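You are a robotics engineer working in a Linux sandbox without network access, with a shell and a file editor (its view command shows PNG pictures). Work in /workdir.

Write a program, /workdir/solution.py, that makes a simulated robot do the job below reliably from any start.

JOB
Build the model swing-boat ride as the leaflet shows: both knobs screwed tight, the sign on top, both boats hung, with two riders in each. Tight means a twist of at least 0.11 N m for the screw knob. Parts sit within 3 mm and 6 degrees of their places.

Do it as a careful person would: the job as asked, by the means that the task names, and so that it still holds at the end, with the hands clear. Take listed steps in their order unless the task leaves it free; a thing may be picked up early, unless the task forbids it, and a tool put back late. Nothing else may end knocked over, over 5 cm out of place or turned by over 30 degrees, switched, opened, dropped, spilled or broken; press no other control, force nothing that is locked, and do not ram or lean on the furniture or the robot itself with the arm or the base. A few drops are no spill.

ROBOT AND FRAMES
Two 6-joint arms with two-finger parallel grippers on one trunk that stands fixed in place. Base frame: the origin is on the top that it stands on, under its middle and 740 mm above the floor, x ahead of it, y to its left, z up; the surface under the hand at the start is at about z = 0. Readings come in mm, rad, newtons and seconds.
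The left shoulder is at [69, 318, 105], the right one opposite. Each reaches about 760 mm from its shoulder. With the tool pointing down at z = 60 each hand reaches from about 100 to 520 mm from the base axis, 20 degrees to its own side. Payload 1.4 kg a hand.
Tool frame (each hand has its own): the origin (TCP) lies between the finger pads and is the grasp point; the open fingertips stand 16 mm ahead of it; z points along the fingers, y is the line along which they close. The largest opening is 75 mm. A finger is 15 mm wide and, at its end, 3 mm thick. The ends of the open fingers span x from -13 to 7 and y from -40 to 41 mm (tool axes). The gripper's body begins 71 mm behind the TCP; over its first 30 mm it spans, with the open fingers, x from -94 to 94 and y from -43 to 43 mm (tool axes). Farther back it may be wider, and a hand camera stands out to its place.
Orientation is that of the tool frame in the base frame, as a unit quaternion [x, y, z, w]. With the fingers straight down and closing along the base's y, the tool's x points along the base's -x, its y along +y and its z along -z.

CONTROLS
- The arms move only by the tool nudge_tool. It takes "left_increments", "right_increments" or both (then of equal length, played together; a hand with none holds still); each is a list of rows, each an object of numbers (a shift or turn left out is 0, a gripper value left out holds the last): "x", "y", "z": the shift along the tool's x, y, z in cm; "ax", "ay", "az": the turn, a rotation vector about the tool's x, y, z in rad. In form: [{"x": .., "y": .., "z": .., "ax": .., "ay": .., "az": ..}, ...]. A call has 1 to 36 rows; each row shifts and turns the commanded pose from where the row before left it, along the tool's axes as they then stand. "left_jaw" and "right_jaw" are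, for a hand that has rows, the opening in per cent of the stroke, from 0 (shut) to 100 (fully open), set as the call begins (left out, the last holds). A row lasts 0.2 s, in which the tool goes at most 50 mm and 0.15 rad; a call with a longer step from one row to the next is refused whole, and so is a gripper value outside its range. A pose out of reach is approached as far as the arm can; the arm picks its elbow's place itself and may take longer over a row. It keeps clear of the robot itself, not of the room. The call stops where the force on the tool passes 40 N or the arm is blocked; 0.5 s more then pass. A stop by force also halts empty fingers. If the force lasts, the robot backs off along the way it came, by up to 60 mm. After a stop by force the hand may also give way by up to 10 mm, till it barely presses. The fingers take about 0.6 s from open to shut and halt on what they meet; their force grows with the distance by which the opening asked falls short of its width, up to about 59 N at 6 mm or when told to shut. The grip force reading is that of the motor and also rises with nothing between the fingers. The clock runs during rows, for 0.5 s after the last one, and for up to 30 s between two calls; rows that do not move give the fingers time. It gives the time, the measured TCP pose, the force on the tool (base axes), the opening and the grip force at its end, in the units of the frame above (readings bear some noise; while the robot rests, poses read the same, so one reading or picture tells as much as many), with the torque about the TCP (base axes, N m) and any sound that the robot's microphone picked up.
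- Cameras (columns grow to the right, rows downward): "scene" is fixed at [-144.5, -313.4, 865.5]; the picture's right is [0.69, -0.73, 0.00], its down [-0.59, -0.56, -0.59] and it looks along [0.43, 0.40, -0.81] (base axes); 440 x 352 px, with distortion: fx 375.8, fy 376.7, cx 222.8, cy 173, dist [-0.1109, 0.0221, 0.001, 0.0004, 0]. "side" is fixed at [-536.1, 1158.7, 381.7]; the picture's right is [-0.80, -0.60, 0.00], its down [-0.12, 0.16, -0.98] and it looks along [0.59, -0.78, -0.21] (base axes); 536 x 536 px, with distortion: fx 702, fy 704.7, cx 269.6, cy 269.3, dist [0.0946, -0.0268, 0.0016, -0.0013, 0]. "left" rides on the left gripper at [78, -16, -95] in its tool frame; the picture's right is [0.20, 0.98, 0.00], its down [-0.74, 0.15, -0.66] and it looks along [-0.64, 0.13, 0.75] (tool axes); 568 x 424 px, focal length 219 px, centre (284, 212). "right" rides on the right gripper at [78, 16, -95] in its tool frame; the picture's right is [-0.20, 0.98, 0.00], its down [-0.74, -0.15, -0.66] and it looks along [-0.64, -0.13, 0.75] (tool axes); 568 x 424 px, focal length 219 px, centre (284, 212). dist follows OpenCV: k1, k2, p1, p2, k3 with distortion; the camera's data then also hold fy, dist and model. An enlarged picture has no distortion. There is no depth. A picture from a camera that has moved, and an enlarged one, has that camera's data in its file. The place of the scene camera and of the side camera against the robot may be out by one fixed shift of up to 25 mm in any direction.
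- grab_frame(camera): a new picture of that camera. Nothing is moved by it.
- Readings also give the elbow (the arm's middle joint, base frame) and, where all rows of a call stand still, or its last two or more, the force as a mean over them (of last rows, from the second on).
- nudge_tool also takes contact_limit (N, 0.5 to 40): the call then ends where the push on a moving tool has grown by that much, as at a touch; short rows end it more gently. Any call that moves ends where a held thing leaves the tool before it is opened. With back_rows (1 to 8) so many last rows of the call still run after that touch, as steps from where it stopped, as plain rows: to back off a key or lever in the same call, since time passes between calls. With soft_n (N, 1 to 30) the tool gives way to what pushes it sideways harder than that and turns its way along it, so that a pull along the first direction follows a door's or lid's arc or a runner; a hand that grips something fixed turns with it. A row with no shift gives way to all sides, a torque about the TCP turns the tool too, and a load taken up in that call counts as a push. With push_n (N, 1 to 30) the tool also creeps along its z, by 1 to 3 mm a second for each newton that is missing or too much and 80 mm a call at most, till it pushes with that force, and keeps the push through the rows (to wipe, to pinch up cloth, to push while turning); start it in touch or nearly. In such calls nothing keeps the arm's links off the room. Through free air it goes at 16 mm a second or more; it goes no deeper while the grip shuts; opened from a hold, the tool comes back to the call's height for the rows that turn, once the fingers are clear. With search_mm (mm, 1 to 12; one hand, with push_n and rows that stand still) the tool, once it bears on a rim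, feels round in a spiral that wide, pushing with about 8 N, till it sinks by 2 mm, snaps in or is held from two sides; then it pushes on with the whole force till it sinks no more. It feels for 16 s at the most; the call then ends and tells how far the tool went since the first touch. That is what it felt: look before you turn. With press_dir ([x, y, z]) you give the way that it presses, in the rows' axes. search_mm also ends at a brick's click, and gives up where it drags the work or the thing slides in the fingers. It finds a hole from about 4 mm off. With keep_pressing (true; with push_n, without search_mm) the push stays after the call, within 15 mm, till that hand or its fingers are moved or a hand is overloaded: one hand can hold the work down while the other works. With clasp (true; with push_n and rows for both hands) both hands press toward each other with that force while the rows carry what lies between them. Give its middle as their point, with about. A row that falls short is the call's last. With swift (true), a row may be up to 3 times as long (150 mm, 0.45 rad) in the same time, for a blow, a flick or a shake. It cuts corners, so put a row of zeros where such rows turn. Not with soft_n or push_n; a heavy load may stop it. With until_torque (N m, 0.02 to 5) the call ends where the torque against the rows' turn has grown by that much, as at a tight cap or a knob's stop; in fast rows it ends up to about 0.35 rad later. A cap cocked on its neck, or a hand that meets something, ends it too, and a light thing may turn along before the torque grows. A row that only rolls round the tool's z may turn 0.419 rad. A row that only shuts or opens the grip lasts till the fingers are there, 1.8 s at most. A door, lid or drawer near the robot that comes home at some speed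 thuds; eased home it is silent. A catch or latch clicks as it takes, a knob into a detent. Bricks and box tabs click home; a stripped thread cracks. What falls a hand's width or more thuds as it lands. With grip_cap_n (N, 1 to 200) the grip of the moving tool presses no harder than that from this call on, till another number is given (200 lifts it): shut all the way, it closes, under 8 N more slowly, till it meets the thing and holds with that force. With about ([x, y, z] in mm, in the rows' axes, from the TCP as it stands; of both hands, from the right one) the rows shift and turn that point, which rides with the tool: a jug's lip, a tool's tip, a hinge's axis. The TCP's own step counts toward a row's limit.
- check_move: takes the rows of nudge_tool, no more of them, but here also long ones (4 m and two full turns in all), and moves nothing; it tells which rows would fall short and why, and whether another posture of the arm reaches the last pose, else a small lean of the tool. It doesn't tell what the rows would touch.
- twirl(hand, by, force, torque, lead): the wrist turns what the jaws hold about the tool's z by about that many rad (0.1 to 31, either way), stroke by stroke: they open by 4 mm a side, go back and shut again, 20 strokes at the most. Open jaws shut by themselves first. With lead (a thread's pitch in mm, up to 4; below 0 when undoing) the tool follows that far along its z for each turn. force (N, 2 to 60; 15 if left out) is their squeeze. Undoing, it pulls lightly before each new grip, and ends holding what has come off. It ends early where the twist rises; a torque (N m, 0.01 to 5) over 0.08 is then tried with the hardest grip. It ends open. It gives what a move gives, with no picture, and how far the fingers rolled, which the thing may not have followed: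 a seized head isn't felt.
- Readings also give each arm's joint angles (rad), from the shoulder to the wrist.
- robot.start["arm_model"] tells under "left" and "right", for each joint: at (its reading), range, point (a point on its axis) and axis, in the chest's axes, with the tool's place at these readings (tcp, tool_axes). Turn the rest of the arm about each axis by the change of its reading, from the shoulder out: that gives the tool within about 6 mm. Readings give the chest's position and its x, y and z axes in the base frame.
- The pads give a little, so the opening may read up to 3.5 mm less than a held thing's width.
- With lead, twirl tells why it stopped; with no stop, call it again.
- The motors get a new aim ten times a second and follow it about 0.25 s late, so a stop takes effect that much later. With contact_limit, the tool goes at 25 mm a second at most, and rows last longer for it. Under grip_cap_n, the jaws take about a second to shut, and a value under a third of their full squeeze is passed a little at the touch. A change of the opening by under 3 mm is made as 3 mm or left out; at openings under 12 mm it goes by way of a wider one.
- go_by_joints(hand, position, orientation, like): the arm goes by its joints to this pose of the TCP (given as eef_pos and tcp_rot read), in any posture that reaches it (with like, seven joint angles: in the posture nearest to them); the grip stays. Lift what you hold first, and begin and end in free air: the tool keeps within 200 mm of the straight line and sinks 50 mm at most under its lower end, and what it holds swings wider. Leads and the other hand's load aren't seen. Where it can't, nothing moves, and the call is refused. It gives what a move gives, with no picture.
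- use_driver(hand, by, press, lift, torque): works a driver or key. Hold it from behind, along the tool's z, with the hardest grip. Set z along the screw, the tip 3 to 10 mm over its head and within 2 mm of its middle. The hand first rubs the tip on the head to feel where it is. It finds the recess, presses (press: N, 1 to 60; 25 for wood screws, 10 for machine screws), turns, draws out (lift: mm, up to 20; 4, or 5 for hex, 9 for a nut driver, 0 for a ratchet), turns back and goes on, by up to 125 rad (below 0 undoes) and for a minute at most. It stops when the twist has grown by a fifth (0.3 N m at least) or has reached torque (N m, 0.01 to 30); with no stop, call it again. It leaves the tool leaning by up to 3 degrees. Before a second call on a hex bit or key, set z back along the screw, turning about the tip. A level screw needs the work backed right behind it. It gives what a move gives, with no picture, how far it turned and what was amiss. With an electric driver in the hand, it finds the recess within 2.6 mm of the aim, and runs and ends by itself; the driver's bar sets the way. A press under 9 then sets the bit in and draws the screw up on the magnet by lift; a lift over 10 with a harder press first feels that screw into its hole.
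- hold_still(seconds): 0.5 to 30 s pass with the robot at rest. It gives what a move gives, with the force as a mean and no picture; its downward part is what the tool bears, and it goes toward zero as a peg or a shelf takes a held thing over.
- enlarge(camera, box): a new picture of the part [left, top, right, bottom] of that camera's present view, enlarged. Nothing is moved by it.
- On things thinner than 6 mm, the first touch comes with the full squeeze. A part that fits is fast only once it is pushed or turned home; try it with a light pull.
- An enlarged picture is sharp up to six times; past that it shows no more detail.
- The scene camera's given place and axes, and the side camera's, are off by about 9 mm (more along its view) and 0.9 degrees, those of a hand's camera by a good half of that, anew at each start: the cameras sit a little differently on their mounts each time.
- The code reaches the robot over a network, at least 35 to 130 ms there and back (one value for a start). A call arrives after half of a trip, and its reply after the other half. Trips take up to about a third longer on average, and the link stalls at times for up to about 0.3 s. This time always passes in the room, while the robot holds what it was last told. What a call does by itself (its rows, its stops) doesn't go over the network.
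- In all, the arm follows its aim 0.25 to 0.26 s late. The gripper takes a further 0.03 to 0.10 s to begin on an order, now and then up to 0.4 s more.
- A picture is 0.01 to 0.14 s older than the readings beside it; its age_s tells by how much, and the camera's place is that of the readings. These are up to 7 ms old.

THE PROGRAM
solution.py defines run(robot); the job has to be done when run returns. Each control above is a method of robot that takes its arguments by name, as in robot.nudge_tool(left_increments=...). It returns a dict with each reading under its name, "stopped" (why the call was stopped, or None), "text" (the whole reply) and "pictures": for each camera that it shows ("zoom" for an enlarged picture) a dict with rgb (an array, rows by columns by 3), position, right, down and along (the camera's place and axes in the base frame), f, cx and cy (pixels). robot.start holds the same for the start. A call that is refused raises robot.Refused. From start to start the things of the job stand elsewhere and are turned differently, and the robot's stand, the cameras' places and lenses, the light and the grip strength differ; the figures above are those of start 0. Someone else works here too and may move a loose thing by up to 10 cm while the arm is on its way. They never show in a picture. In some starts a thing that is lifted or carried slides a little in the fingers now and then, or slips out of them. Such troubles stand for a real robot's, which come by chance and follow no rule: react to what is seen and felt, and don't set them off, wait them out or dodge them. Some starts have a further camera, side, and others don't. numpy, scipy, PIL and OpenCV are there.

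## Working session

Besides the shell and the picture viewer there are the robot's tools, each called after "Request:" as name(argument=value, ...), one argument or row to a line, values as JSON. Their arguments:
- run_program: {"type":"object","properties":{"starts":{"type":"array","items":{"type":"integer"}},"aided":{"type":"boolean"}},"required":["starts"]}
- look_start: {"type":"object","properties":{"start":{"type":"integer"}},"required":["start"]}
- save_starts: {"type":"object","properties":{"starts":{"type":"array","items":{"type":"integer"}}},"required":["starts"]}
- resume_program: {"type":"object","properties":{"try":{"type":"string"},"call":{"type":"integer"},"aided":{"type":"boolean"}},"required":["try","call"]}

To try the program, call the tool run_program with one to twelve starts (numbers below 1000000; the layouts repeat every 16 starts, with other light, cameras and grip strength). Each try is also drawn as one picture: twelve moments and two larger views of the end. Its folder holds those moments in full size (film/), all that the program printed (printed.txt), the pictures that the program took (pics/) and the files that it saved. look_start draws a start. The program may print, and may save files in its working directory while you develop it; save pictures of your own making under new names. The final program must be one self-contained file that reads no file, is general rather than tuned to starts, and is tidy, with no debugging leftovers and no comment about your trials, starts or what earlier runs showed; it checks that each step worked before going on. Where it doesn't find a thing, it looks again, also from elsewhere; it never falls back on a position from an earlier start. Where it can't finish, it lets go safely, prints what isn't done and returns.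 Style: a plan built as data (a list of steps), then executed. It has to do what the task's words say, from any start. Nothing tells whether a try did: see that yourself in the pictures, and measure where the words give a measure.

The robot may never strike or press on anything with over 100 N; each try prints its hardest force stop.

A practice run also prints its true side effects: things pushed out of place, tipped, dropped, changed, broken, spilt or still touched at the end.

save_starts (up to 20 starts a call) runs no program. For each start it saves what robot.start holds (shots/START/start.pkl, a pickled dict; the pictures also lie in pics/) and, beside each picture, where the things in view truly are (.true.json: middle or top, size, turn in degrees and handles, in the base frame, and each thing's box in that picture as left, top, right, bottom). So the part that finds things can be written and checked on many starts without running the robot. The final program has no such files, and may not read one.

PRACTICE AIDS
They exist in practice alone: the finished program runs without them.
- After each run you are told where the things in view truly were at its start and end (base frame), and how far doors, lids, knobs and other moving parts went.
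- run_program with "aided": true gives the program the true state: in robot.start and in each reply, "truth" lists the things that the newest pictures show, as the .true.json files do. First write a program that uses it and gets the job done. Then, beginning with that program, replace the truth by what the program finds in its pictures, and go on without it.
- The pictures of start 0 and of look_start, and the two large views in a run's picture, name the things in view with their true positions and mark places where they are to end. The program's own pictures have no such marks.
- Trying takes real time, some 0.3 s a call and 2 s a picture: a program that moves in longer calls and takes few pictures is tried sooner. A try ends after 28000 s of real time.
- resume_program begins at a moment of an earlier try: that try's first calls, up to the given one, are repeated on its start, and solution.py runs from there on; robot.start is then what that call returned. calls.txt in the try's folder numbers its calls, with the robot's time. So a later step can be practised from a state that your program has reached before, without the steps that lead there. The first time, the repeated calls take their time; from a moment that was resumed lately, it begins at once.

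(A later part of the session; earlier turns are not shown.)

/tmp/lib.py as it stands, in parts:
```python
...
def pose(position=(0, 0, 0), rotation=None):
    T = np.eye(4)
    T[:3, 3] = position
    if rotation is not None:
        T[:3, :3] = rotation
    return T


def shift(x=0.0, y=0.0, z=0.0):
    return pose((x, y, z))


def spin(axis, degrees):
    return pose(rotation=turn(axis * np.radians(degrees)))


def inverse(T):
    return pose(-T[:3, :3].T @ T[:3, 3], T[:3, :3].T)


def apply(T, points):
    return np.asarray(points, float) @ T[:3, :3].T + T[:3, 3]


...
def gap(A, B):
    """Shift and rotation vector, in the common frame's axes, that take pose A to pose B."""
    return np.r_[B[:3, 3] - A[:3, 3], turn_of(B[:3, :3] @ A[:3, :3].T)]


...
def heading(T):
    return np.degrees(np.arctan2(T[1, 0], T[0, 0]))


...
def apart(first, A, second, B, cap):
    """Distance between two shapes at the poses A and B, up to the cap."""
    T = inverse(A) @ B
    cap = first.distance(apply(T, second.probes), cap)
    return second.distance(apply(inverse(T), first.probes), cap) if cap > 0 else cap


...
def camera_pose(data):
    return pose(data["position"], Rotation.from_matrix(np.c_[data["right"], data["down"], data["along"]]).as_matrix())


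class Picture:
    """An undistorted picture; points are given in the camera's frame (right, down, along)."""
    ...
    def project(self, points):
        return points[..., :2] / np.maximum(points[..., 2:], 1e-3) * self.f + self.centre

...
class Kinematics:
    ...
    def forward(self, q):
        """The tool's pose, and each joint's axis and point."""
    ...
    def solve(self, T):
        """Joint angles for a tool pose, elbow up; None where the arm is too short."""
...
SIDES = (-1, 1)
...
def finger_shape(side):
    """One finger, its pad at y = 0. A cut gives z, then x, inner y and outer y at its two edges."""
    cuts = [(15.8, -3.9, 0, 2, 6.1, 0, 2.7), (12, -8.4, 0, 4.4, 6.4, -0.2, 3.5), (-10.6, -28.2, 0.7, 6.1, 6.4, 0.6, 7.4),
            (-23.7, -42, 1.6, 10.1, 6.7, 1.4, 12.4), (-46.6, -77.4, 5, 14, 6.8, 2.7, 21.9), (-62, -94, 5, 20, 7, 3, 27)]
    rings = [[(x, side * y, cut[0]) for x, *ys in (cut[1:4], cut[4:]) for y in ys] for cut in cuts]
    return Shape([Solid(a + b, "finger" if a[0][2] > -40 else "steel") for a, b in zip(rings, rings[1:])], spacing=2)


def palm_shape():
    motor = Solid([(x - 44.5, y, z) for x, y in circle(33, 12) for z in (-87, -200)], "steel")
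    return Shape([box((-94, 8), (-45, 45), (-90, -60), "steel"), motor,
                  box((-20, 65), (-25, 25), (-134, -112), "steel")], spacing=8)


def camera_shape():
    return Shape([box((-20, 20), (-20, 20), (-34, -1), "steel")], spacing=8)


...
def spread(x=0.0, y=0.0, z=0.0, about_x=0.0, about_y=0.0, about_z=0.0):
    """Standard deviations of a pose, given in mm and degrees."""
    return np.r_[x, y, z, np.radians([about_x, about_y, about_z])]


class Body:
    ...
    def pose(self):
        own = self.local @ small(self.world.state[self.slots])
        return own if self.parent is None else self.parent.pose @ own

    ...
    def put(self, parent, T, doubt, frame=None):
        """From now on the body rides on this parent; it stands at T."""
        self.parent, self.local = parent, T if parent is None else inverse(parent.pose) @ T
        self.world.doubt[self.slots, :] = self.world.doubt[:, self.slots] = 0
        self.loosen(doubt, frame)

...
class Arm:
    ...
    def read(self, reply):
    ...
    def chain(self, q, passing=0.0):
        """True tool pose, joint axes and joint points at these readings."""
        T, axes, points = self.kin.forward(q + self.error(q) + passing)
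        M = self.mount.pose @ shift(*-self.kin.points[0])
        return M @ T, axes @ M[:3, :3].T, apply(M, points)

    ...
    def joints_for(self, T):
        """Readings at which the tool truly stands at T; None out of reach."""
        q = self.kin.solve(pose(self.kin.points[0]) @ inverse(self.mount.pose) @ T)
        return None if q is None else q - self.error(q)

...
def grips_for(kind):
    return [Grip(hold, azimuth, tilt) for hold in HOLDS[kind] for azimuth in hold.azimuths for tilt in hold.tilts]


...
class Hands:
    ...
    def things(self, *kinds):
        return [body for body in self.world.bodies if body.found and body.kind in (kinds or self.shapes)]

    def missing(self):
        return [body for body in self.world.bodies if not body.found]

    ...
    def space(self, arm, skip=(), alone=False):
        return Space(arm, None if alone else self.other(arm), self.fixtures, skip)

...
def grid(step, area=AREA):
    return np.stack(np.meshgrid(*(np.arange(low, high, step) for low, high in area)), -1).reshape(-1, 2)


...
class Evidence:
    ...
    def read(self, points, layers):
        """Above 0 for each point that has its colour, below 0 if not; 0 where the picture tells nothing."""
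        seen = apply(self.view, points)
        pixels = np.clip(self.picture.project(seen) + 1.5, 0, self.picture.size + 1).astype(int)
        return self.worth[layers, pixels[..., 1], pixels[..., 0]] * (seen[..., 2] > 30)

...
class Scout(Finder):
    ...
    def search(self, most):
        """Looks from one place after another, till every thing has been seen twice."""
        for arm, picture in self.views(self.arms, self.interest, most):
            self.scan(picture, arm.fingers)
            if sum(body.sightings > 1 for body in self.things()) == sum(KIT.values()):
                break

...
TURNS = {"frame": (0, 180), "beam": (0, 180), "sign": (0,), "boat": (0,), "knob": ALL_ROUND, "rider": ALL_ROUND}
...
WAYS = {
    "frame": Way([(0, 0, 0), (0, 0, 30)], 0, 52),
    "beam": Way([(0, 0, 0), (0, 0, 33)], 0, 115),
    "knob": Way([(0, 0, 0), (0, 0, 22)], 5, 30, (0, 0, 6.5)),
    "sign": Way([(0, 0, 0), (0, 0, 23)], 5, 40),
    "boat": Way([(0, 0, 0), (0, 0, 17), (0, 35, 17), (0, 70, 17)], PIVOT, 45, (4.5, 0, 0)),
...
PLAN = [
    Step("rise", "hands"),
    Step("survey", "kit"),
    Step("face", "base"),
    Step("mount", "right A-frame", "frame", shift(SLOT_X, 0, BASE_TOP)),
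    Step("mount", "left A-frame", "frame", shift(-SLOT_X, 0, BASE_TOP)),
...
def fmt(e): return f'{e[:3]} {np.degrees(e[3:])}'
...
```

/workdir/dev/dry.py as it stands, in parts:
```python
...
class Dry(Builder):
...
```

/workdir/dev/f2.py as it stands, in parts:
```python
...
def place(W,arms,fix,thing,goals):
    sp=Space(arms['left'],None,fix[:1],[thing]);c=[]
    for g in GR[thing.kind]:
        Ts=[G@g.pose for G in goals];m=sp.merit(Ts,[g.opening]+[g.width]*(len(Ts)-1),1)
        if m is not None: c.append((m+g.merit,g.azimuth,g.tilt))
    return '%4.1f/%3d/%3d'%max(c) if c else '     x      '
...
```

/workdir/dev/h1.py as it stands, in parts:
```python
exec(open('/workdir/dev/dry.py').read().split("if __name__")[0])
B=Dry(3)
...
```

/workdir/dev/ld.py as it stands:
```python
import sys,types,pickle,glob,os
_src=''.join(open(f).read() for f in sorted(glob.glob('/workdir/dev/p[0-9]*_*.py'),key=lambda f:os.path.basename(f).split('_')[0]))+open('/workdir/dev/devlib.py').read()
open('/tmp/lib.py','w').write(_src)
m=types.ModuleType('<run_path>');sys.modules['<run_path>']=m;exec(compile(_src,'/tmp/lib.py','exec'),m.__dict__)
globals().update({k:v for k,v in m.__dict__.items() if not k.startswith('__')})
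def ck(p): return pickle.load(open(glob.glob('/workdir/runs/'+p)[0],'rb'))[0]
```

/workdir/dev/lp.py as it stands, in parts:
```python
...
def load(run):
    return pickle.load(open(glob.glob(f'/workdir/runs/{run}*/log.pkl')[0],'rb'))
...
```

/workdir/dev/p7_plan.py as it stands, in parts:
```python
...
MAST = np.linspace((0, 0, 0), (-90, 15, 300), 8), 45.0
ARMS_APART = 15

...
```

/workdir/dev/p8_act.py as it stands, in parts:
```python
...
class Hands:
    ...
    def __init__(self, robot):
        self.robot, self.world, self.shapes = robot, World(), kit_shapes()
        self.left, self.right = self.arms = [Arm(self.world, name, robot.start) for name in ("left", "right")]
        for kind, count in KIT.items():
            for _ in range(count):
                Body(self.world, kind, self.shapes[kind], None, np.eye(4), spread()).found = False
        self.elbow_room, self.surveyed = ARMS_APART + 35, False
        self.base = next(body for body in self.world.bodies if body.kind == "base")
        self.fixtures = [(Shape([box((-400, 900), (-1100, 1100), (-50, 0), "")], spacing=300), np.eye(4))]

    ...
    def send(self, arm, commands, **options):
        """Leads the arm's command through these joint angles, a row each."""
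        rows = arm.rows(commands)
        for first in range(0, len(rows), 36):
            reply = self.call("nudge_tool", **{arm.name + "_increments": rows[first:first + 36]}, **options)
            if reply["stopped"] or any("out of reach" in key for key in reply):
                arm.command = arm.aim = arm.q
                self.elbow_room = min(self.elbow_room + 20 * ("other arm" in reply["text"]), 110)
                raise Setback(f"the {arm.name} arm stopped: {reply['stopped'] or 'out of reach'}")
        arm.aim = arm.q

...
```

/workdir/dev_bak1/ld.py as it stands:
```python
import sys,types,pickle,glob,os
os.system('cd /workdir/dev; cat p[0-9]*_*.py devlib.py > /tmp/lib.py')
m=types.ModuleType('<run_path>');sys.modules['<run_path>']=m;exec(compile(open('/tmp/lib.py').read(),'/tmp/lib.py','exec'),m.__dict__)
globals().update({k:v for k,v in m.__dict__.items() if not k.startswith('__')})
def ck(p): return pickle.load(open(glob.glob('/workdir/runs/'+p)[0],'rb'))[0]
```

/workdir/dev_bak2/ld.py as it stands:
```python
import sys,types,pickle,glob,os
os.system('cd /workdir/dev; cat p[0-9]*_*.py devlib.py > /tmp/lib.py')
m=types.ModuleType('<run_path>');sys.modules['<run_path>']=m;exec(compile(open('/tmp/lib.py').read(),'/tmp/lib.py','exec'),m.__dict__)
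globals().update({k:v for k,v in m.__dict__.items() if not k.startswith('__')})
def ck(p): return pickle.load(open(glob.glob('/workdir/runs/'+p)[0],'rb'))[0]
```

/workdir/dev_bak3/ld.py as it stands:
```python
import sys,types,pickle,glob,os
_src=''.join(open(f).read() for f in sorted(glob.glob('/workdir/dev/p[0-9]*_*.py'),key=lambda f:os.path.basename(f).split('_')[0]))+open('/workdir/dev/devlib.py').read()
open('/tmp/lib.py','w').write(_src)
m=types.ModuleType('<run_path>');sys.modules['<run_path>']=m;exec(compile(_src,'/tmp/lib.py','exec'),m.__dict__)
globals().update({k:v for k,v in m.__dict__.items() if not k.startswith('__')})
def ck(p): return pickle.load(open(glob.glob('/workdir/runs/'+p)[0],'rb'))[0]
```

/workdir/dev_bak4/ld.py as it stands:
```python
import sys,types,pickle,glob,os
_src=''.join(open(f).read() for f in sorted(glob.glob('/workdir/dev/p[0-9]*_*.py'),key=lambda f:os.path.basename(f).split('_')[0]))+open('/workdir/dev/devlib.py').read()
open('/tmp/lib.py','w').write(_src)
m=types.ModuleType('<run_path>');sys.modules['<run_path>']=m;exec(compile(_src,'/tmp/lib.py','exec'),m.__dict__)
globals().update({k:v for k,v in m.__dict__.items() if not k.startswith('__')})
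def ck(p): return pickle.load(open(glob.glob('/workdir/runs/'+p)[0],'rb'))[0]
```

```bash
cd /workdir/dev; sed -i 's/^ARMS_APART = 15/ARMS_APART = 52/' p7_plan.py; sed -i 's/ARMS_APART + 35, False/ARMS_APART + 12, False/; s/("other arm" in reply\["text"\]), 110)/("other arm" in reply["text"]), 2 * ARMS_APART)/' p8_act.py; cat dry.py | head -60; cat h2.py
```

```text
# offline dry run: perfect perception, no physics
exec(open('/workdir/dev/ld.py').read())
import json,time
def layout(n):
    tr={}
    for f in glob.glob(f'/workdir/shots/{n}/pics/*.true.json'):
        for t in json.load(open(f))['things']: tr[t['name']]=t
    return true_things(list(tr.values()))
OFF=float(os.environ.get('OFF',0))
class R:
    def __init__(s,n): s.start=pickle.load(open(f'/workdir/shots/{n}/start.pkl','rb'))
class Dry(Builder):
    def __init__(s,n,jit=None):
        super().__init__(R(n));s.log=[];s.calls=0
        L=layout(n)
        for k,T in L:
            b=next(b for b in s.missing() if b.kind==k);b.found=True;b.sightings=2;b.put(None,T,spread())
        for a in s.arms: a.q=a.command=a.aim=a.joints_for(a.posted(*PARKED[a.name]))
        far=max(apply(b.pose,b.shape.corners)[:,0].max() for b in s.things('board'))
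        s.fixtures.append((Shape([box((0,100),(-250,600),(0,300),'')],spacing=100),shift(far+10)@spin(Y,25)))
    def follow(s,arm,postures,pace=30,free=True):
        s.calls+=1
        for q in postures:
            if arm.kin.room(q)<0.01: s.log.append(f'!limit{np.argmin(np.minimum(q-arm.kin.low,arm.kin.high-q))+1}')
        arm.q=arm.command=arm.aim=postures[-1]
    def send(s,*a,**k): s.calls+=1
    def jaw(s,arm,o,cap=0):
        s.calls+=1;arm.width=o if o else s.want
        for f,sd in zip(arm.fingers,SIDES): f.local=shift(y=sd*arm.width/2)
    def grasp(s,arm,thing,grip):
        s.want=grip.width-1;s.log.append(f'{arm.name[0].upper()}{thing.kind[:3]}/t{grip.tilt}'+('w' if grip.width==11.6 else '')+(str(thing.pose[:2,3].round()) if thing.kind in('boat',) else ''));super().grasp(arm,thing,grip)
    def park(s,arm): s.log.append('park'+arm.name[0]);super().park(arm)
    def view(s,arm): s.calls+=1
    def scan(s,*a): pass
    def look(s,*a): s.calls+=2;return {b:1 for b in s.things()}
    def stir(s,*a): pass
    def centre(s,st):
        b=s.fitted[st.name];b.local=b.local@shift(OFF);super().centre(st)
    def trace(s,*a): pass
    def post(s,poses,point,r):
        q=s.right.q;super().post(poses,point,r)
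        with s.left.supposing(s.left.joints_near(poses[0])):
            e=np.vstack([apply(b.pose,b.shape.points) for b in s.things()]);e=e[np.linalg.norm(e-point,axis=1)<r][::5]
            s.log.append(('*' if s.right.q is not q else '')+'o%.1f'%(s.sight(s.right,e).mean()))
    def screw_old(s,arm,place):
        hold=inverse(arm.held.local);sp=s.space(arm,[arm.held])
        free=lambda a:all(sp.merit([place()@shift(z=z)@spin(Z,a)@hold],[38],.8) is not None for z in(0,7))
        s.log.append('sw%d'%sum(5*len(list(itertools.takewhile(free,range(5*sd,130*sd,5*sd)))) for sd in(1,-1)))
        s.carry(arm,place());s.let_go(arm,s.base,place(),spread())
    def fit_knob(s,arm,place,b): s.carry(arm,place()@shift(z=6.5));s.let_go(arm,s.base,place()@shift(z=6.5),spread())
    def tighten(s,st):
        k=s.fitted[st.name];w=Screwing(s,s.left,k,lambda:s.base.pose@st.place);s.log.append(f"sw{w.first-w.last}t{w.grip.tilt}")
        P=[w.at(a,u) for a in range(w.last,w.first+1,10) for u in(0,32)];s.make_way(s.left,P);s.travel(s.left,w.at(w.angle,32));s.post(P,w.place()[:3,3],60);s.glide(s.left,w.at(w.angle));w.sweep(w.last,True);k.put(s.base,w.place(),spread());s.glide(s.left,w.at(w.angle,32))
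def rphi(B):
    o=B.base.pose[:2,3]-B.left.kin.points[0,:2];return round(np.linalg.norm(o)),round(heading(B.base.pose)+90-np.degrees(np.arctan2(o[1],o[0])))
if __name__=='__main__':
  for n in map(int,sys.argv[1:]):
    t0=time.time();B=Dry(n);P=B.base.pose;a=rphi(B)
    for st in PLAN:
        try: getattr(B,st.action)(st)
exec(open('/workdir/dev/ld.py').read())
m.Dev=type('Dev',(Builder,),{})
for p,tilt in (('046_start1/ck_*_9.pkl',35),('046_start2/ck_*_9.pkl',65)):
    B=ck(p);L=B.left
    o=B.base.pose[:2,3]-L.kin.points[0,:2];print(p,round(np.linalg.norm(o)),round(heading(B.base.pose)+90-np.degrees(np.arctan2(o[1],o[0]))))
    boat=B.things('boat')[0];sp=B.space(L,B.things('boat'),True)
    for name in BOATS:
      S=[B.base.pose@BOATS[name]@shift(*o) for o in WAYS['boat'].stations]
      for g in grips_for('boat'):
        qs=[L.joints_for(T@g.pose) for T in S];jr=[L.kin.room(q) for q in qs]
        if min(jr)>0.0:
            r=[sp.room(q,w,8) for q,w in zip(qs,[17,7.6,7.6,7.6])]
            if min(r)>-1: print(name,g.azimuth,g.tilt,np.round(jr,2),np.round(r,1))
```

```bash
cd /workdir/dev; cat > h7.py <<'E'
exec(open('/workdir/dev/dry.py').read().split("if __name__")[0])
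B=Dry(1);L=B.left
def setup(r,phi,az=-10):
    for b in B.things():
        if b is not B.base: b.found=False
    B.base.put(None,shift(60,300)@spin(Z,az)@shift(r)@spin(Z,phi-90),spread());B.fitted={'base':B.base}
def best(st,thing):
    par=B.fitted[st.on];S=[par.pose@st.place@shift(*o) for o in WAYS[st.kind].stations];sp=B.space(L,[thing],True);out=(-9,0,0,0,0)
    for g in grips_for(st.kind):
      for tn in (TURNS[st.kind] if st.kind in('frame','beam') else (0,)):
        qs=[L.joints_for(T@spin(Z,tn)@g.pose) for T in S];jr=min(L.kin.room(q) for q in qs)
        if jr<0.05: continue
        room=12
        for q,w in zip(qs,[g.release]+[g.width]*9):
            room=sp.room(q,w,room)
            if room<1: break
        if room>=1: out=max(out,(np.log(room)+np.log(min(jr,.22))/2,room,jr,g.azimuth,g.tilt))
    return out
steps=[s for s in PLAN if s.action=='mount']
for r in map(int,sys.argv[1:]):
  for phi in (35,42,49,56,63,70):
    setup(r,phi);row=[]
    for st in steps:
        thing=next(b for b in B.missing() if b.kind==st.kind);o=best(st,thing)
        row.append(f"{st.kind[:2]}{o[1]:2.0f}/{o[2]*100:2.0f}"+(f"({o[3]},{o[4]})" if st.kind=='rider' else ''))
        thing.found=True;thing.put(B.fitted[st.on],B.fitted[st.on].pose@st.place,spread());B.fitted[st.name]=thing
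    print(r,phi,' '.join(row),flush=True)
E
export OMP_NUM_THREADS=1; (python3 h7.py 240 280 > /tmp/a.txt &  python3 h7.py 320 360 > /tmp/b.txt; wait); cat /tmp/a.txt /tmp/b.txt
```

```text
240 35 fr12/60 fr12/41 be12/17 kn 8/50 kn 7/28 si 7/13 bo 3/46 bo 3/25 ri 3/23(90,0) ri 3/29(290,-10) ri 3/25(90,0) ri 2/24(300,-15)
240 42 fr12/61 fr12/39 be12/29 kn 8/57 kn 7/25 si 7/28 bo 3/43 bo 3/32 ri 3/23(90,0) ri 3/27(280,-5) ri 3/25(90,0) ri 3/19(290,-5)
240 49 fr12/65 fr12/34 be12/41 kn 8/63 kn 7/20 si 7/42 bo 3/26 bo 3/20 ri 3/23(90,0) ri 3/27(280,-5) ri 3/20(100,-5) ri 3/19(290,-5)
240 56 fr12/64 fr12/22 be12/46 kn 8/68 kn 6/23 si 7/47 bo 3/12 bo 3/11 ri 3/19(100,-5) ri 3/27(280,-5) ri 3/20(100,-5) ri 3/19(290,-5)
240 63 fr12/63 fr12/11 be12/46 kn 8/70 kn 6/21 si 7/42 bo 0/ 0 bo 0/ 0 ri 3/21(100,-5) ri 3/23(260,-5) ri 3/21(100,-5) ri 3/19(290,-5)
240 70 fr12/65 fr12/17 be12/50 kn 8/69 kn 6/24 si 6/38 bo 0/ 0 bo 0/ 0 ri 3/22(100,-5) ri 3/28(260,-5) ri 3/21(100,-5) ri 3/19(290,-5)
280 35 fr12/65 fr12/48 be12/28 kn 8/52 kn 7/35 si 7/27 bo 3/50 bo 3/26 ri 3/18(90,0) ri 3/32(290,-10) ri 3/23(90,0) ri 2/31(300,-15)
280 42 fr12/70 fr12/46 be12/42 kn 8/60 kn 7/31 si 7/43 bo 3/47 bo 3/32 ri 3/18(90,0) ri 3/21(280,-5) ri 3/24(90,0) ri 3/24(290,-10)
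280 49 fr12/69 fr12/42 be12/53 kn 8/66 kn 7/27 si 7/57 bo 3/42 bo 3/42 ri 3/18(90,0) ri 3/28(280,-5) ri 3/24(90,0) ri 3/25(290,-5)
280 56 fr12/72 fr12/36 be12/55 kn 8/71 kn 7/23 si 7/52 bo 3/24 bo 3/23 ri 3/18(90,0) ri 3/27(280,-5) ri 3/20(100,-5) ri 3/24(290,-5)
280 63 fr12/76 fr12/31 be12/54 kn 8/75 kn 8/19 si 6/47 bo 2/ 8 bo 3/ 9 ri 3/19(90,0) ri 3/25(280,-5) ri 3/21(100,-5) ri 3/24(290,-5)
280 70 fr12/76 fr12/36 be12/57 kn 8/78 kn 8/28 si 6/43 bo 0/ 0 bo 0/ 0 ri 3/18(100,-5) ri 3/28(260,-5) ri 3/22(100,-5) ri 3/23(290,-5)
320 35 fr12/75 fr12/56 be12/36 kn 8/52 kn 7/39 si 7/37 bo 3/56 bo 3/30 ri 0/ 0(0,0) ri 3/27(290,-10) ri 3/19(90,0) ri 2/28(300,-15)
320 42 fr12/76 fr12/52 be12/50 kn 8/60 kn 7/20 si 7/53 bo 3/51 bo 3/37 ri 0/ 0(0,0) ri 3/29(290,-10) ri 3/20(90,0) ri 3/20(290,-10)
320 49 fr12/79 fr12/50 be12/62 kn 8/66 kn 7/30 si 7/66 bo 3/45 bo 3/46 ri 0/ 0(0,0) ri 3/26(280,-5) ri 3/21(90,0) ri 3/28(290,-5)
320 56 fr12/82 fr12/44 be12/62 kn 8/71 kn 8/23 si 7/59 bo 3/38 bo 3/43 ri 0/ 0(0,0) ri 3/24(280,-5) ri 3/22(90,0) ri 3/27(290,-5)
320 63 fr12/81 fr12/43 be12/61 kn 8/76 kn 8/31 si 6/54 bo 3/12 bo 3/17 ri 1/17(120,-10) ri 3/22(280,-5) ri 3/23(90,0) ri 3/26(290,-5)
320 70 fr12/80 fr12/44 be12/63 kn 8/79 kn 8/44 si 6/50 bo 0/ 0 bo 0/ 0 ri 2/21(120,-15) ri 3/25(260,-5) ri 3/21(100,-5) ri 3/24(290,-5)
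360 35 fr12/74 fr12/61 be12/41 kn 8/49 kn 7/42 si 7/43 bo 3/64 bo 3/38 ri 0/ 0(0,0) ri 3/23(290,-10) ri 0/ 0(0,0) ri 2/25(300,-15)
360 42 fr11/58 fr12/58 be12/55 kn 8/57 kn 7/30 si 7/60 bo 3/55 bo 3/44 ri 0/ 0(0,0) ri 3/26(290,-10) ri 0/ 0(0,0) ri 2/34(300,-15)
360 49 fr 2/43 fr12/56 be12/67 kn 8/64 kn 8/22 si 7/73 bo 3/48 bo 3/53 ri 0/ 0(0,0) ri 3/23(280,-5) ri 1/17(100,0) ri 3/28(290,-5)
360 56 fr 0/ 0 fr12/52 be12/68 kn 7/69 kn 8/32 si 7/69 bo 3/42 bo 3/45 ri 0/ 0(0,0) ri 3/20(280,-5) ri 3/17(90,0) ri 3/27(290,-5)
360 63 fr 0/ 0 fr12/53 be12/73 kn 6/81 kn 8/48 si 7/64 bo 3/19 bo 3/30 ri 0/ 0(0,0) ri 3/20(270,-5) ri 3/19(90,0) ri 3/25(290,-5)
360 70 fr 0/ 0 fr12/52 be12/69 kn 5/29 kn 8/56 si 6/59 bo 0/ 0 bo 3/ 6 ri 0/ 0(0,0) ri 3/20(260,-5) ri 3/20(90,0) ri 3/24(290,-5)
```

```bash
cd /workdir/dev; ls ../runs/051_start106/ck*; cat > h8.py <<'E'
exec(open('/workdir/dev/ld.py').read())
import json
m.Dev=type('Dev',(Builder,),{})
B=ck('051_start106/ck_880_*');L=B.left
o=B.base.pose[:2,3]-L.kin.points[0,:2];print(round(np.linalg.norm(o)),round(heading(B.base.pose)+90-np.degrees(np.arctan2(o[1],o[0]))))
print('cam',fmt(gap(np.eye(4),L.camera.local)))
st=pickle.load(open('/workdir/shots/10/start.pkl','rb'))
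fs=sorted(glob.glob('/workdir/runs/051_start106/pics/*.json'),key=lambda f:int(os.path.basename(f).split('_')[0]))
calls=[l.split() for l in open('/workdir/runs/051_start106/calls.txt')];pc=[int(c[0]) for c in calls if c[-1] in('enlarge','grab_frame')]
fs=[f for f in fs if not os.path.basename(f).startswith('000')];print(len(fs),len(pc))
d0=json.load(open('/workdir/runs/051_start106/pics/000_left.json'))
mount=inverse(L.kin.forward(L.kin.solve(pose(st['left_eef_pos'],Rotation.from_quat(st['left_tcp_rot']).as_matrix())))[0])@camera_pose(st['pictures']['left'])
print(fmt(gap(np.eye(4),mount)))
for n,f in zip(pc,fs):
    if 900<n<960:
        C=camera_pose(json.load(open(f)))
        if C[1,3]<100: continue
        q=L.kin.solve(C@inverse(mount));T=L.chain(q)[0];P=inverse(B.base.pose)@T
        near=lambda sh,loc:min((round(apart(b.shape,b.pose,sh,T@loc,40)),b.kind) for b in B.things() if b.parent)
        print(n,P[:3,3].round(),'zaxis',P[:3,2].round(2),'az',round(heading(P)),'jr',round(L.kin.room(q),2),'cam',near(L.camera.shape,L.camera.local),'palm',near(L.palm.shape,np.eye(4)),[near(fg.shape,shift(y=s*8)) for fg,s in zip(L.fingers,SIDES)])
E
python3 h8.py
```

```text
../runs/051_start106/ck_124_5.pkl
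../runs/051_start106/ck_163_6.pkl
../runs/051_start106/ck_208_7.pkl
../runs/051_start106/ck_26_2.pkl
../runs/051_start106/ck_2_1.pkl
../runs/051_start106/ck_373_8.pkl
../runs/051_start106/ck_430_9.pkl
../runs/051_start106/ck_44_3.pkl
../runs/051_start106/ck_616_10.pkl
../runs/051_start106/ck_659_11.pkl
../runs/051_start106/ck_702_12.pkl
../runs/051_start106/ck_752_13.pkl
../runs/051_start106/ck_796_14.pkl
../runs/051_start106/ck_838_15.pkl
../runs/051_start106/ck_83_4.pkl
../runs/051_start106/ck_880_16.pkl
258 39
cam [ 82.89 -23.96 -99.55] [-33.73 -28.42  74.9 ]
415 415
[ 78.44 -15.62 -95.33] [-34.4  -27.97  74.79]
903 [-51. -36. 121.] zaxis [-0.09  0.19 -0.98] az 110 jr 0.21 cam (33, 'boat') palm (12, 'knob') [(13, 'knob'), (11, 'boat')]
905 [-51. -36. 121.] zaxis [-0.09  0.19 -0.98] az 110 jr 0.21 cam (33, 'boat') palm (12, 'knob') [(13, 'knob'), (11, 'boat')]
908 [-49. -34. 112.] zaxis [-0.25  0.14 -0.96] az 107 jr 0.19 cam (29, 'boat') palm (9, 'beam') [(13, 'boat'), (11, 'boat')]
909 [-49. -34. 112.] zaxis [-0.25  0.14 -0.96] az 107 jr 0.19 cam (29, 'boat') palm (9, 'beam') [(13, 'boat'), (11, 'boat')]
918 [-49. -32. 102.] zaxis [-0.17  0.33 -0.93] az 110 jr 0.31 cam (23, 'boat') palm (15, 'beam') [(5, 'boat'), (6, 'boat')]
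919 [-49. -32. 102.] zaxis [-0.17  0.33 -0.93] az 110 jr 0.31 cam (23, 'boat') palm (15, 'beam') [(5, 'boat'), (6, 'boat')]
923 [-49. -30. 108.] zaxis [-0.26  0.22 -0.94] az 107 jr 0.25 cam (28, 'boat') palm (9, 'beam') [(11, 'boat'), (8, 'boat')]
924 [-49. -30. 108.] zaxis [-0.26  0.22 -0.94] az 107 jr 0.25 cam (28, 'boat') palm (9, 'beam') [(11, 'boat'), (8, 'boat')]
932 [-51. -28. 100.] zaxis [-0.18  0.4  -0.9 ] az 110 jr 0.27 cam (23, 'knob') palm (15, 'beam') [(4, 'boat'), (4, 'boat')]
933 [-51. -28. 100.] zaxis [-0.18  0.4  -0.9 ] az 110 jr 0.27 cam (23, 'knob') palm (15, 'beam') [(4, 'boat'), (4, 'boat')]
937 [-50. -26. 105.] zaxis [-0.26  0.3  -0.92] az 107 jr 0.31 cam (26, 'boat') palm (10, 'beam') [(8, 'boat'), (4, 'boat')]
938 [-50. -26. 105.] zaxis [-0.26  0.3  -0.92] az 107 jr 0.31 cam (26, 'boat') palm (10, 'beam') [(8, 'boat'), (4, 'boat')]
945 [-51. -30. 101.] zaxis [-0.19  0.37 -0.91] az 109 jr 0.29 cam (24, 'knob') palm (15, 'beam') [(5, 'boat'), (5, 'boat')]
949 [-49. -28. 106.] zaxis [-0.27  0.26 -0.93] az 107 jr 0.27 cam (25, 'boat') palm (10, 'beam') [(9, 'boat'), (6, 'boat')]
957 [-51. -29. 101.] zaxis [-0.19  0.36 -0.91] az 109 jr 0.29 cam (24, 'boat') palm (15, 'beam') [(5, 'boat'), (5, 'boat')]
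```

```bash
cd /workdir/dev; cat > h9.py <<'E'
exec(open('/workdir/dev/ld.py').read())
import json
from PIL import Image
m.Dev=type('Dev',(Builder,),{})
def load(run,ckname,shot):
    B=ck(f'{run}/{ckname}');st=pickle.load(open(f'/workdir/shots/{shot}/start.pkl','rb'))
    fs=sorted(glob.glob(f'/workdir/runs/{run}/pics/*.json'),key=lambda f:int(os.path.basename(f).split('_')[0]))
    calls=[l.split() for l in open(f'/workdir/runs/{run}/calls.txt')];pc=[int(c[0]) for c in calls if c[-1] in('enlarge','grab_frame')]
    fs=[f for f in fs if not os.path.basename(f).startswith('000')]
    mounts={a.name:inverse(pose(st[a.name+'_eef_pos'],Rotation.from_quat(st[a.name+'_tcp_rot']).as_matrix()))@camera_pose(st['pictures'][a.name]) for a in B.arms}
    return B,dict(zip(pc,fs)),mounts
def pic(B,F,mounts,n,arm):
    d=json.load(open(F[n]));d['rgb']=np.array(Image.open(F[n][:-4]+'png').convert('RGB'));arm.q=arm.kin.solve(camera_pose(d)@inverse(mounts[arm.name]));return Picture(d,arm.camera)
def wire(p,B,shapes):
    im=(p.rgb*255).clip(0,255).astype(np.uint8).copy();V=inverse(p.camera.pose)
    for sh,T,col in shapes:
        for s in sh.solids:
            c=apply(V@T,s.corners)
            if c[:,2].min()>5: cv2.polylines(im,[cv2.convexHull(p.project(c).round().astype(np.int32))],True,col,1,cv2.LINE_AA)
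    return im
if __name__=='__main__':
  ims=[]
  for run,c,shot,pairs in (('051_start106','ck_880_*',10,[(905,904),(919,920),(945,946),(1032,1033)]),('051_start106','ck_838_*',10,[(0,0)]),('051_start106','ck_752_*',10,[(0,0)]),('051_start106','ck_373_*',10,[(0,0)])):
    B,F,mounts=load(run,c,shot);L,R=B.arms
    if pairs==[(0,0)]:
        n0=int(c.split('_')[1]);ks=[k for k in F if n0-45<k<n0];side={k:json.load(open(F[k]))['position'][1] for k in ks}
        rs=[k for k in ks if F[k].endswith('right.json')][-1:]+[k for k in ks if F[k].endswith('zoom.json') and k-1 in F and F[k-1].endswith('zoom.json')][-3:-2]
        pairs=[(k+1 if F[k].endswith('right.json') and k+1 in F else k-1,k) for k in rs]
    for a,b in pairs:
        pic(B,F,mounts,a,L);p=pic(B,F,mounts,b,R);w=16.3 if c!='ck_373_*' else 24
        ims.append(wire(p,B,[(finger_shape(s),L.pose@shift(y=s*w/2),(0,255,255)) for s in SIDES]+[(palm_shape(),L.pose,(255,0,255)),(camera_shape(),L.camera.pose,(255,255,0))]))
  import lp;lp.grid(ims,3,1.1,['']*len(ims))
E
python3 h9.py
```

```text
(no output)
```

View /tmp/m.png

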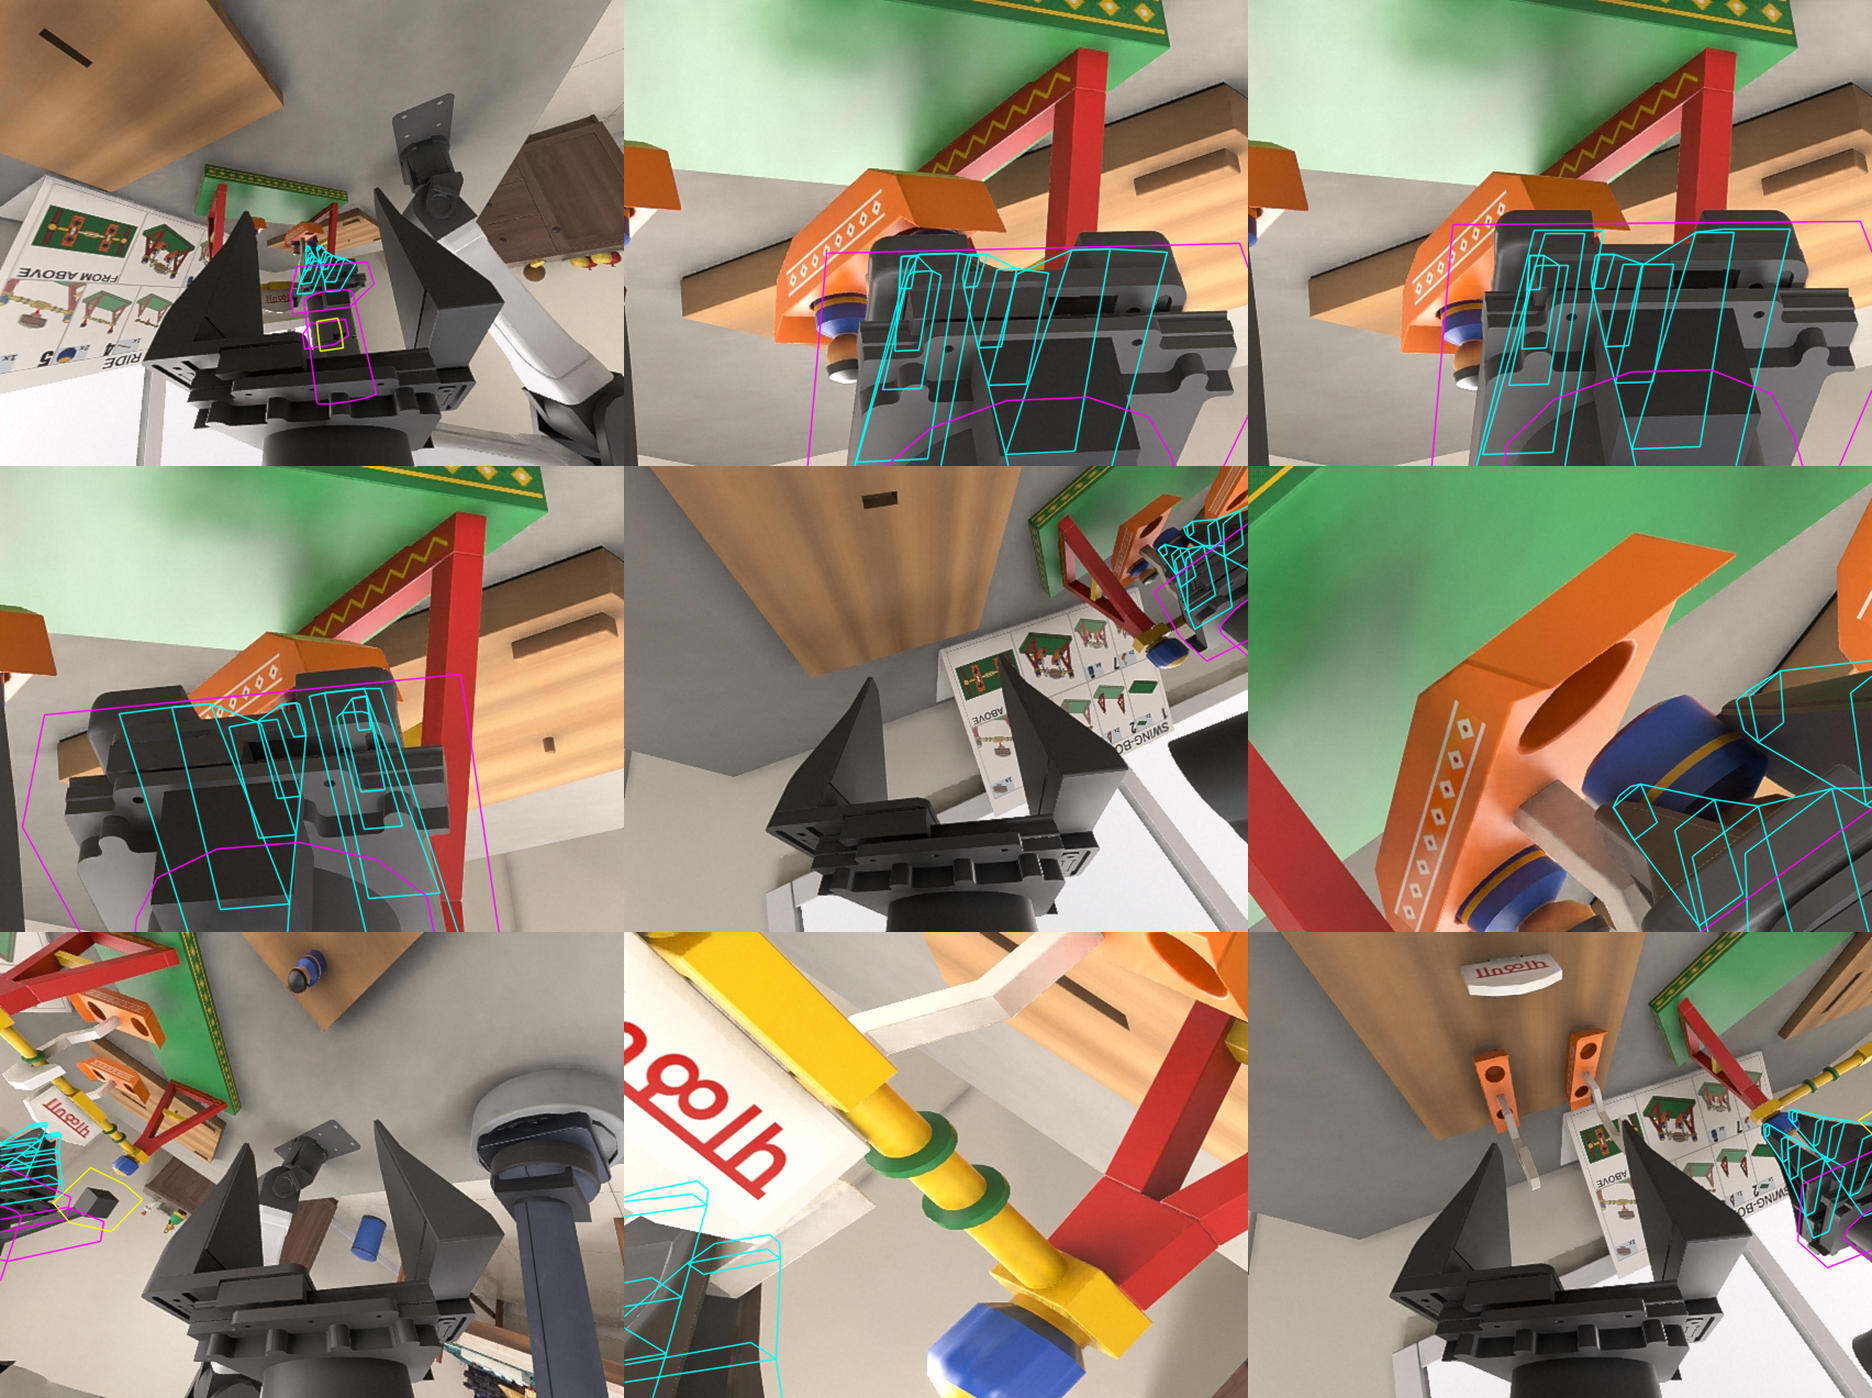

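```bash
cd /workdir/runs; python3 - <<'E'
import re,glob,numpy as np
A=[];E=[];F=[]
num=lambda s:[float(x) for x in re.findall(r'-?\d+\.?\d*',s[s.index('[')+1:s.index(']')])]
for d in sorted(glob.glob('046_*')+glob.glob('048_*')+glob.glob('051_*')):
    L=open(d+'/notes.txt').read().split('\n');on=False;offs=[];prev=None
    for i,l in enumerate(L):
        if l.startswith('STEP'): on='rider' in l;offs=[]
        elif on and l.strip().startswith('off'):
            offs.append((num(l),L[i-1],L[i-2]))
        elif on and l.startswith('  accept') and len(offs)>1:
            o,p,pp=offs[-2]
            if 'rid*' in p: A.append(o+num(p[p.index('true-est'):])+[int(re.search(r'rid\*(\d+)',p).group(1))]);E.append(num(pp[pp.index('true-est'):]) if 'true-est' in pp else [np.nan]*3)
A=np.array(A);np.set_printoptions(precision=1,suppress=True,linewidth=150)
print(len(A));pc=[0,5,25,50,75,95,100]
print('lateral',np.percentile(np.hypot(A[:,0],A[:,1]),pc));print('z',np.percentile(A[:,2],pc));print('z err',np.percentile(A[:,5],pc));print('match',np.percentile(A[:,6],pc))
print('z err before',np.nanpercentile(np.array(E)[:,2],pc));print('lat err before',np.nanpercentile(np.hypot(*np.array(E)[:,:2].T),pc))
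E
cd ../dev; cat > h10.py <<'E'
exec(open('/workdir/dev/ld.py').read())
m.Dev=type('Dev',(Builder,),{})
for d in sorted(glob.glob('/workdir/runs/051_*')+glob.glob('/workdir/runs/048_*')):
    row=[];o=2*('051' in d)
    for k in (0,1,4,6,8):
        g=glob.glob(f'{d}/ck_*_{k+o}.pkl')
        if not g: continue
        B=pickle.load(open(g[0],'rb'))[0];v=B.base.pose[:2,3]-B.left.kin.points[0,:2];row.append((round(np.linalg.norm(v)),round(heading(B.base.pose)+90-np.degrees(np.arctan2(v[1],v[0])))))
    print(d[-12:],row,[ (a.camera.local[:3,3]-[78,(16 if a.name=='right' else -16),-95]).round() for a in B.arms])
E
python3 h10.py
```

```text
68
lateral [0.2 0.4 0.8 1.1 1.4 2.2 2.7]
z [2.9 3.  4.1 5.  6.  7.2 8.1]
z err [-3.4 -2.3 -1.4 -1.1 -0.7 -0.2  0.4]
match [28.  33.4 47.  54.  61.  68.7 84. ]
z err before [-2.2 -2.  -1.8 -1.4 -1.1 -0.4  0.5]
lat err before [0.  0.2 0.5 0.7 1.1 1.6 2.1]
s/048_start0 [(305, 35), (252, 52), (253, 53), (255, 47), (245, 40)] [array([-3., -0., -6.]), array([-3., -2.,  1.])]
/048_start15 [(298, 75), (290, 56), (291, 56), (294, 49), (292, 46)] [array([  2.,  -2., -10.]), array([-0.,  1., -0.])]
s/048_start3 [(308, 23), (283, 52), (285, 52), (287, 45), (275, 41)] [array([-7.,  6.,  0.]), array([ 3.,  5., -8.])]
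s/048_start4 [(275, 25), (272, 51), (273, 51), (274, 46), (269, 44)] [array([-3.,  1., -2.]), array([ 4.,  4., -8.])]
s/048_start6 [(249, 16), (267, 50), (270, 51), (273, 42), (267, 37)] [array([ 1., -4.,  4.]), array([-3.,  4.,  0.])]
s/048_start7 [(268, 24), (273, 52)] [array([ 9., -2., -6.]), array([  8.,  -1., -22.])]
s/048_start8 [(205, 35), (255, 52), (254, 52), (257, 46), (251, 43)] [array([ 3., -0., -9.]), array([  5.,  -6., -12.])]
s/048_start9 [(260, 34), (267, 53), (269, 50), (264, 44), (255, 40)] [array([-0., -1.,  2.]), array([-2.,  0., -2.])]
051_start101 [(230, 1), (267, 52), (265, 52), (265, 44), (262, 42)] [array([-4., -1.,  2.]), array([-2., -6.,  7.])]
051_start106 [(256, 25), (258, 51), (267, 50), (269, 44), (259, 39)] [array([ 5., -8., -4.]), array([  8.,   5., -21.])]
051_start107 [(262, 8), (274, 51), (273, 51), (272, 47), (265, 43)] [array([-2., -0., -3.]), array([-2., -4.,  1.])]
051_start110 [(277, 30), (273, 53), (276, 53), (278, 47), (267, 41)] [array([ 4., -2., -7.]), array([ 3., -1., -1.])]
051_start117 [(224, 1), (259, 53), (259, 55), (258, 51), (256, 49)] [array([-1.,  3.,  2.]), array([-4., -1., -1.])]
051_start122 [(284, 25), (278, 51), (280, 51), (282, 52)] [array([ 1.,  4., -1.]), array([  4.,   3., -18.])]
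051_start126 [(285, 30), (280, 53), (280, 53), (282, 47), (271, 41)] [array([-1.,  8.,  3.]), array([ 7.,  2., -4.])]
s/051_start7 [(267, 22), (271, 53), (273, 53), (273, 48), (263, 42)] [array([ 9., -3., -5.]), array([  7.,  -1., -19.])]
```

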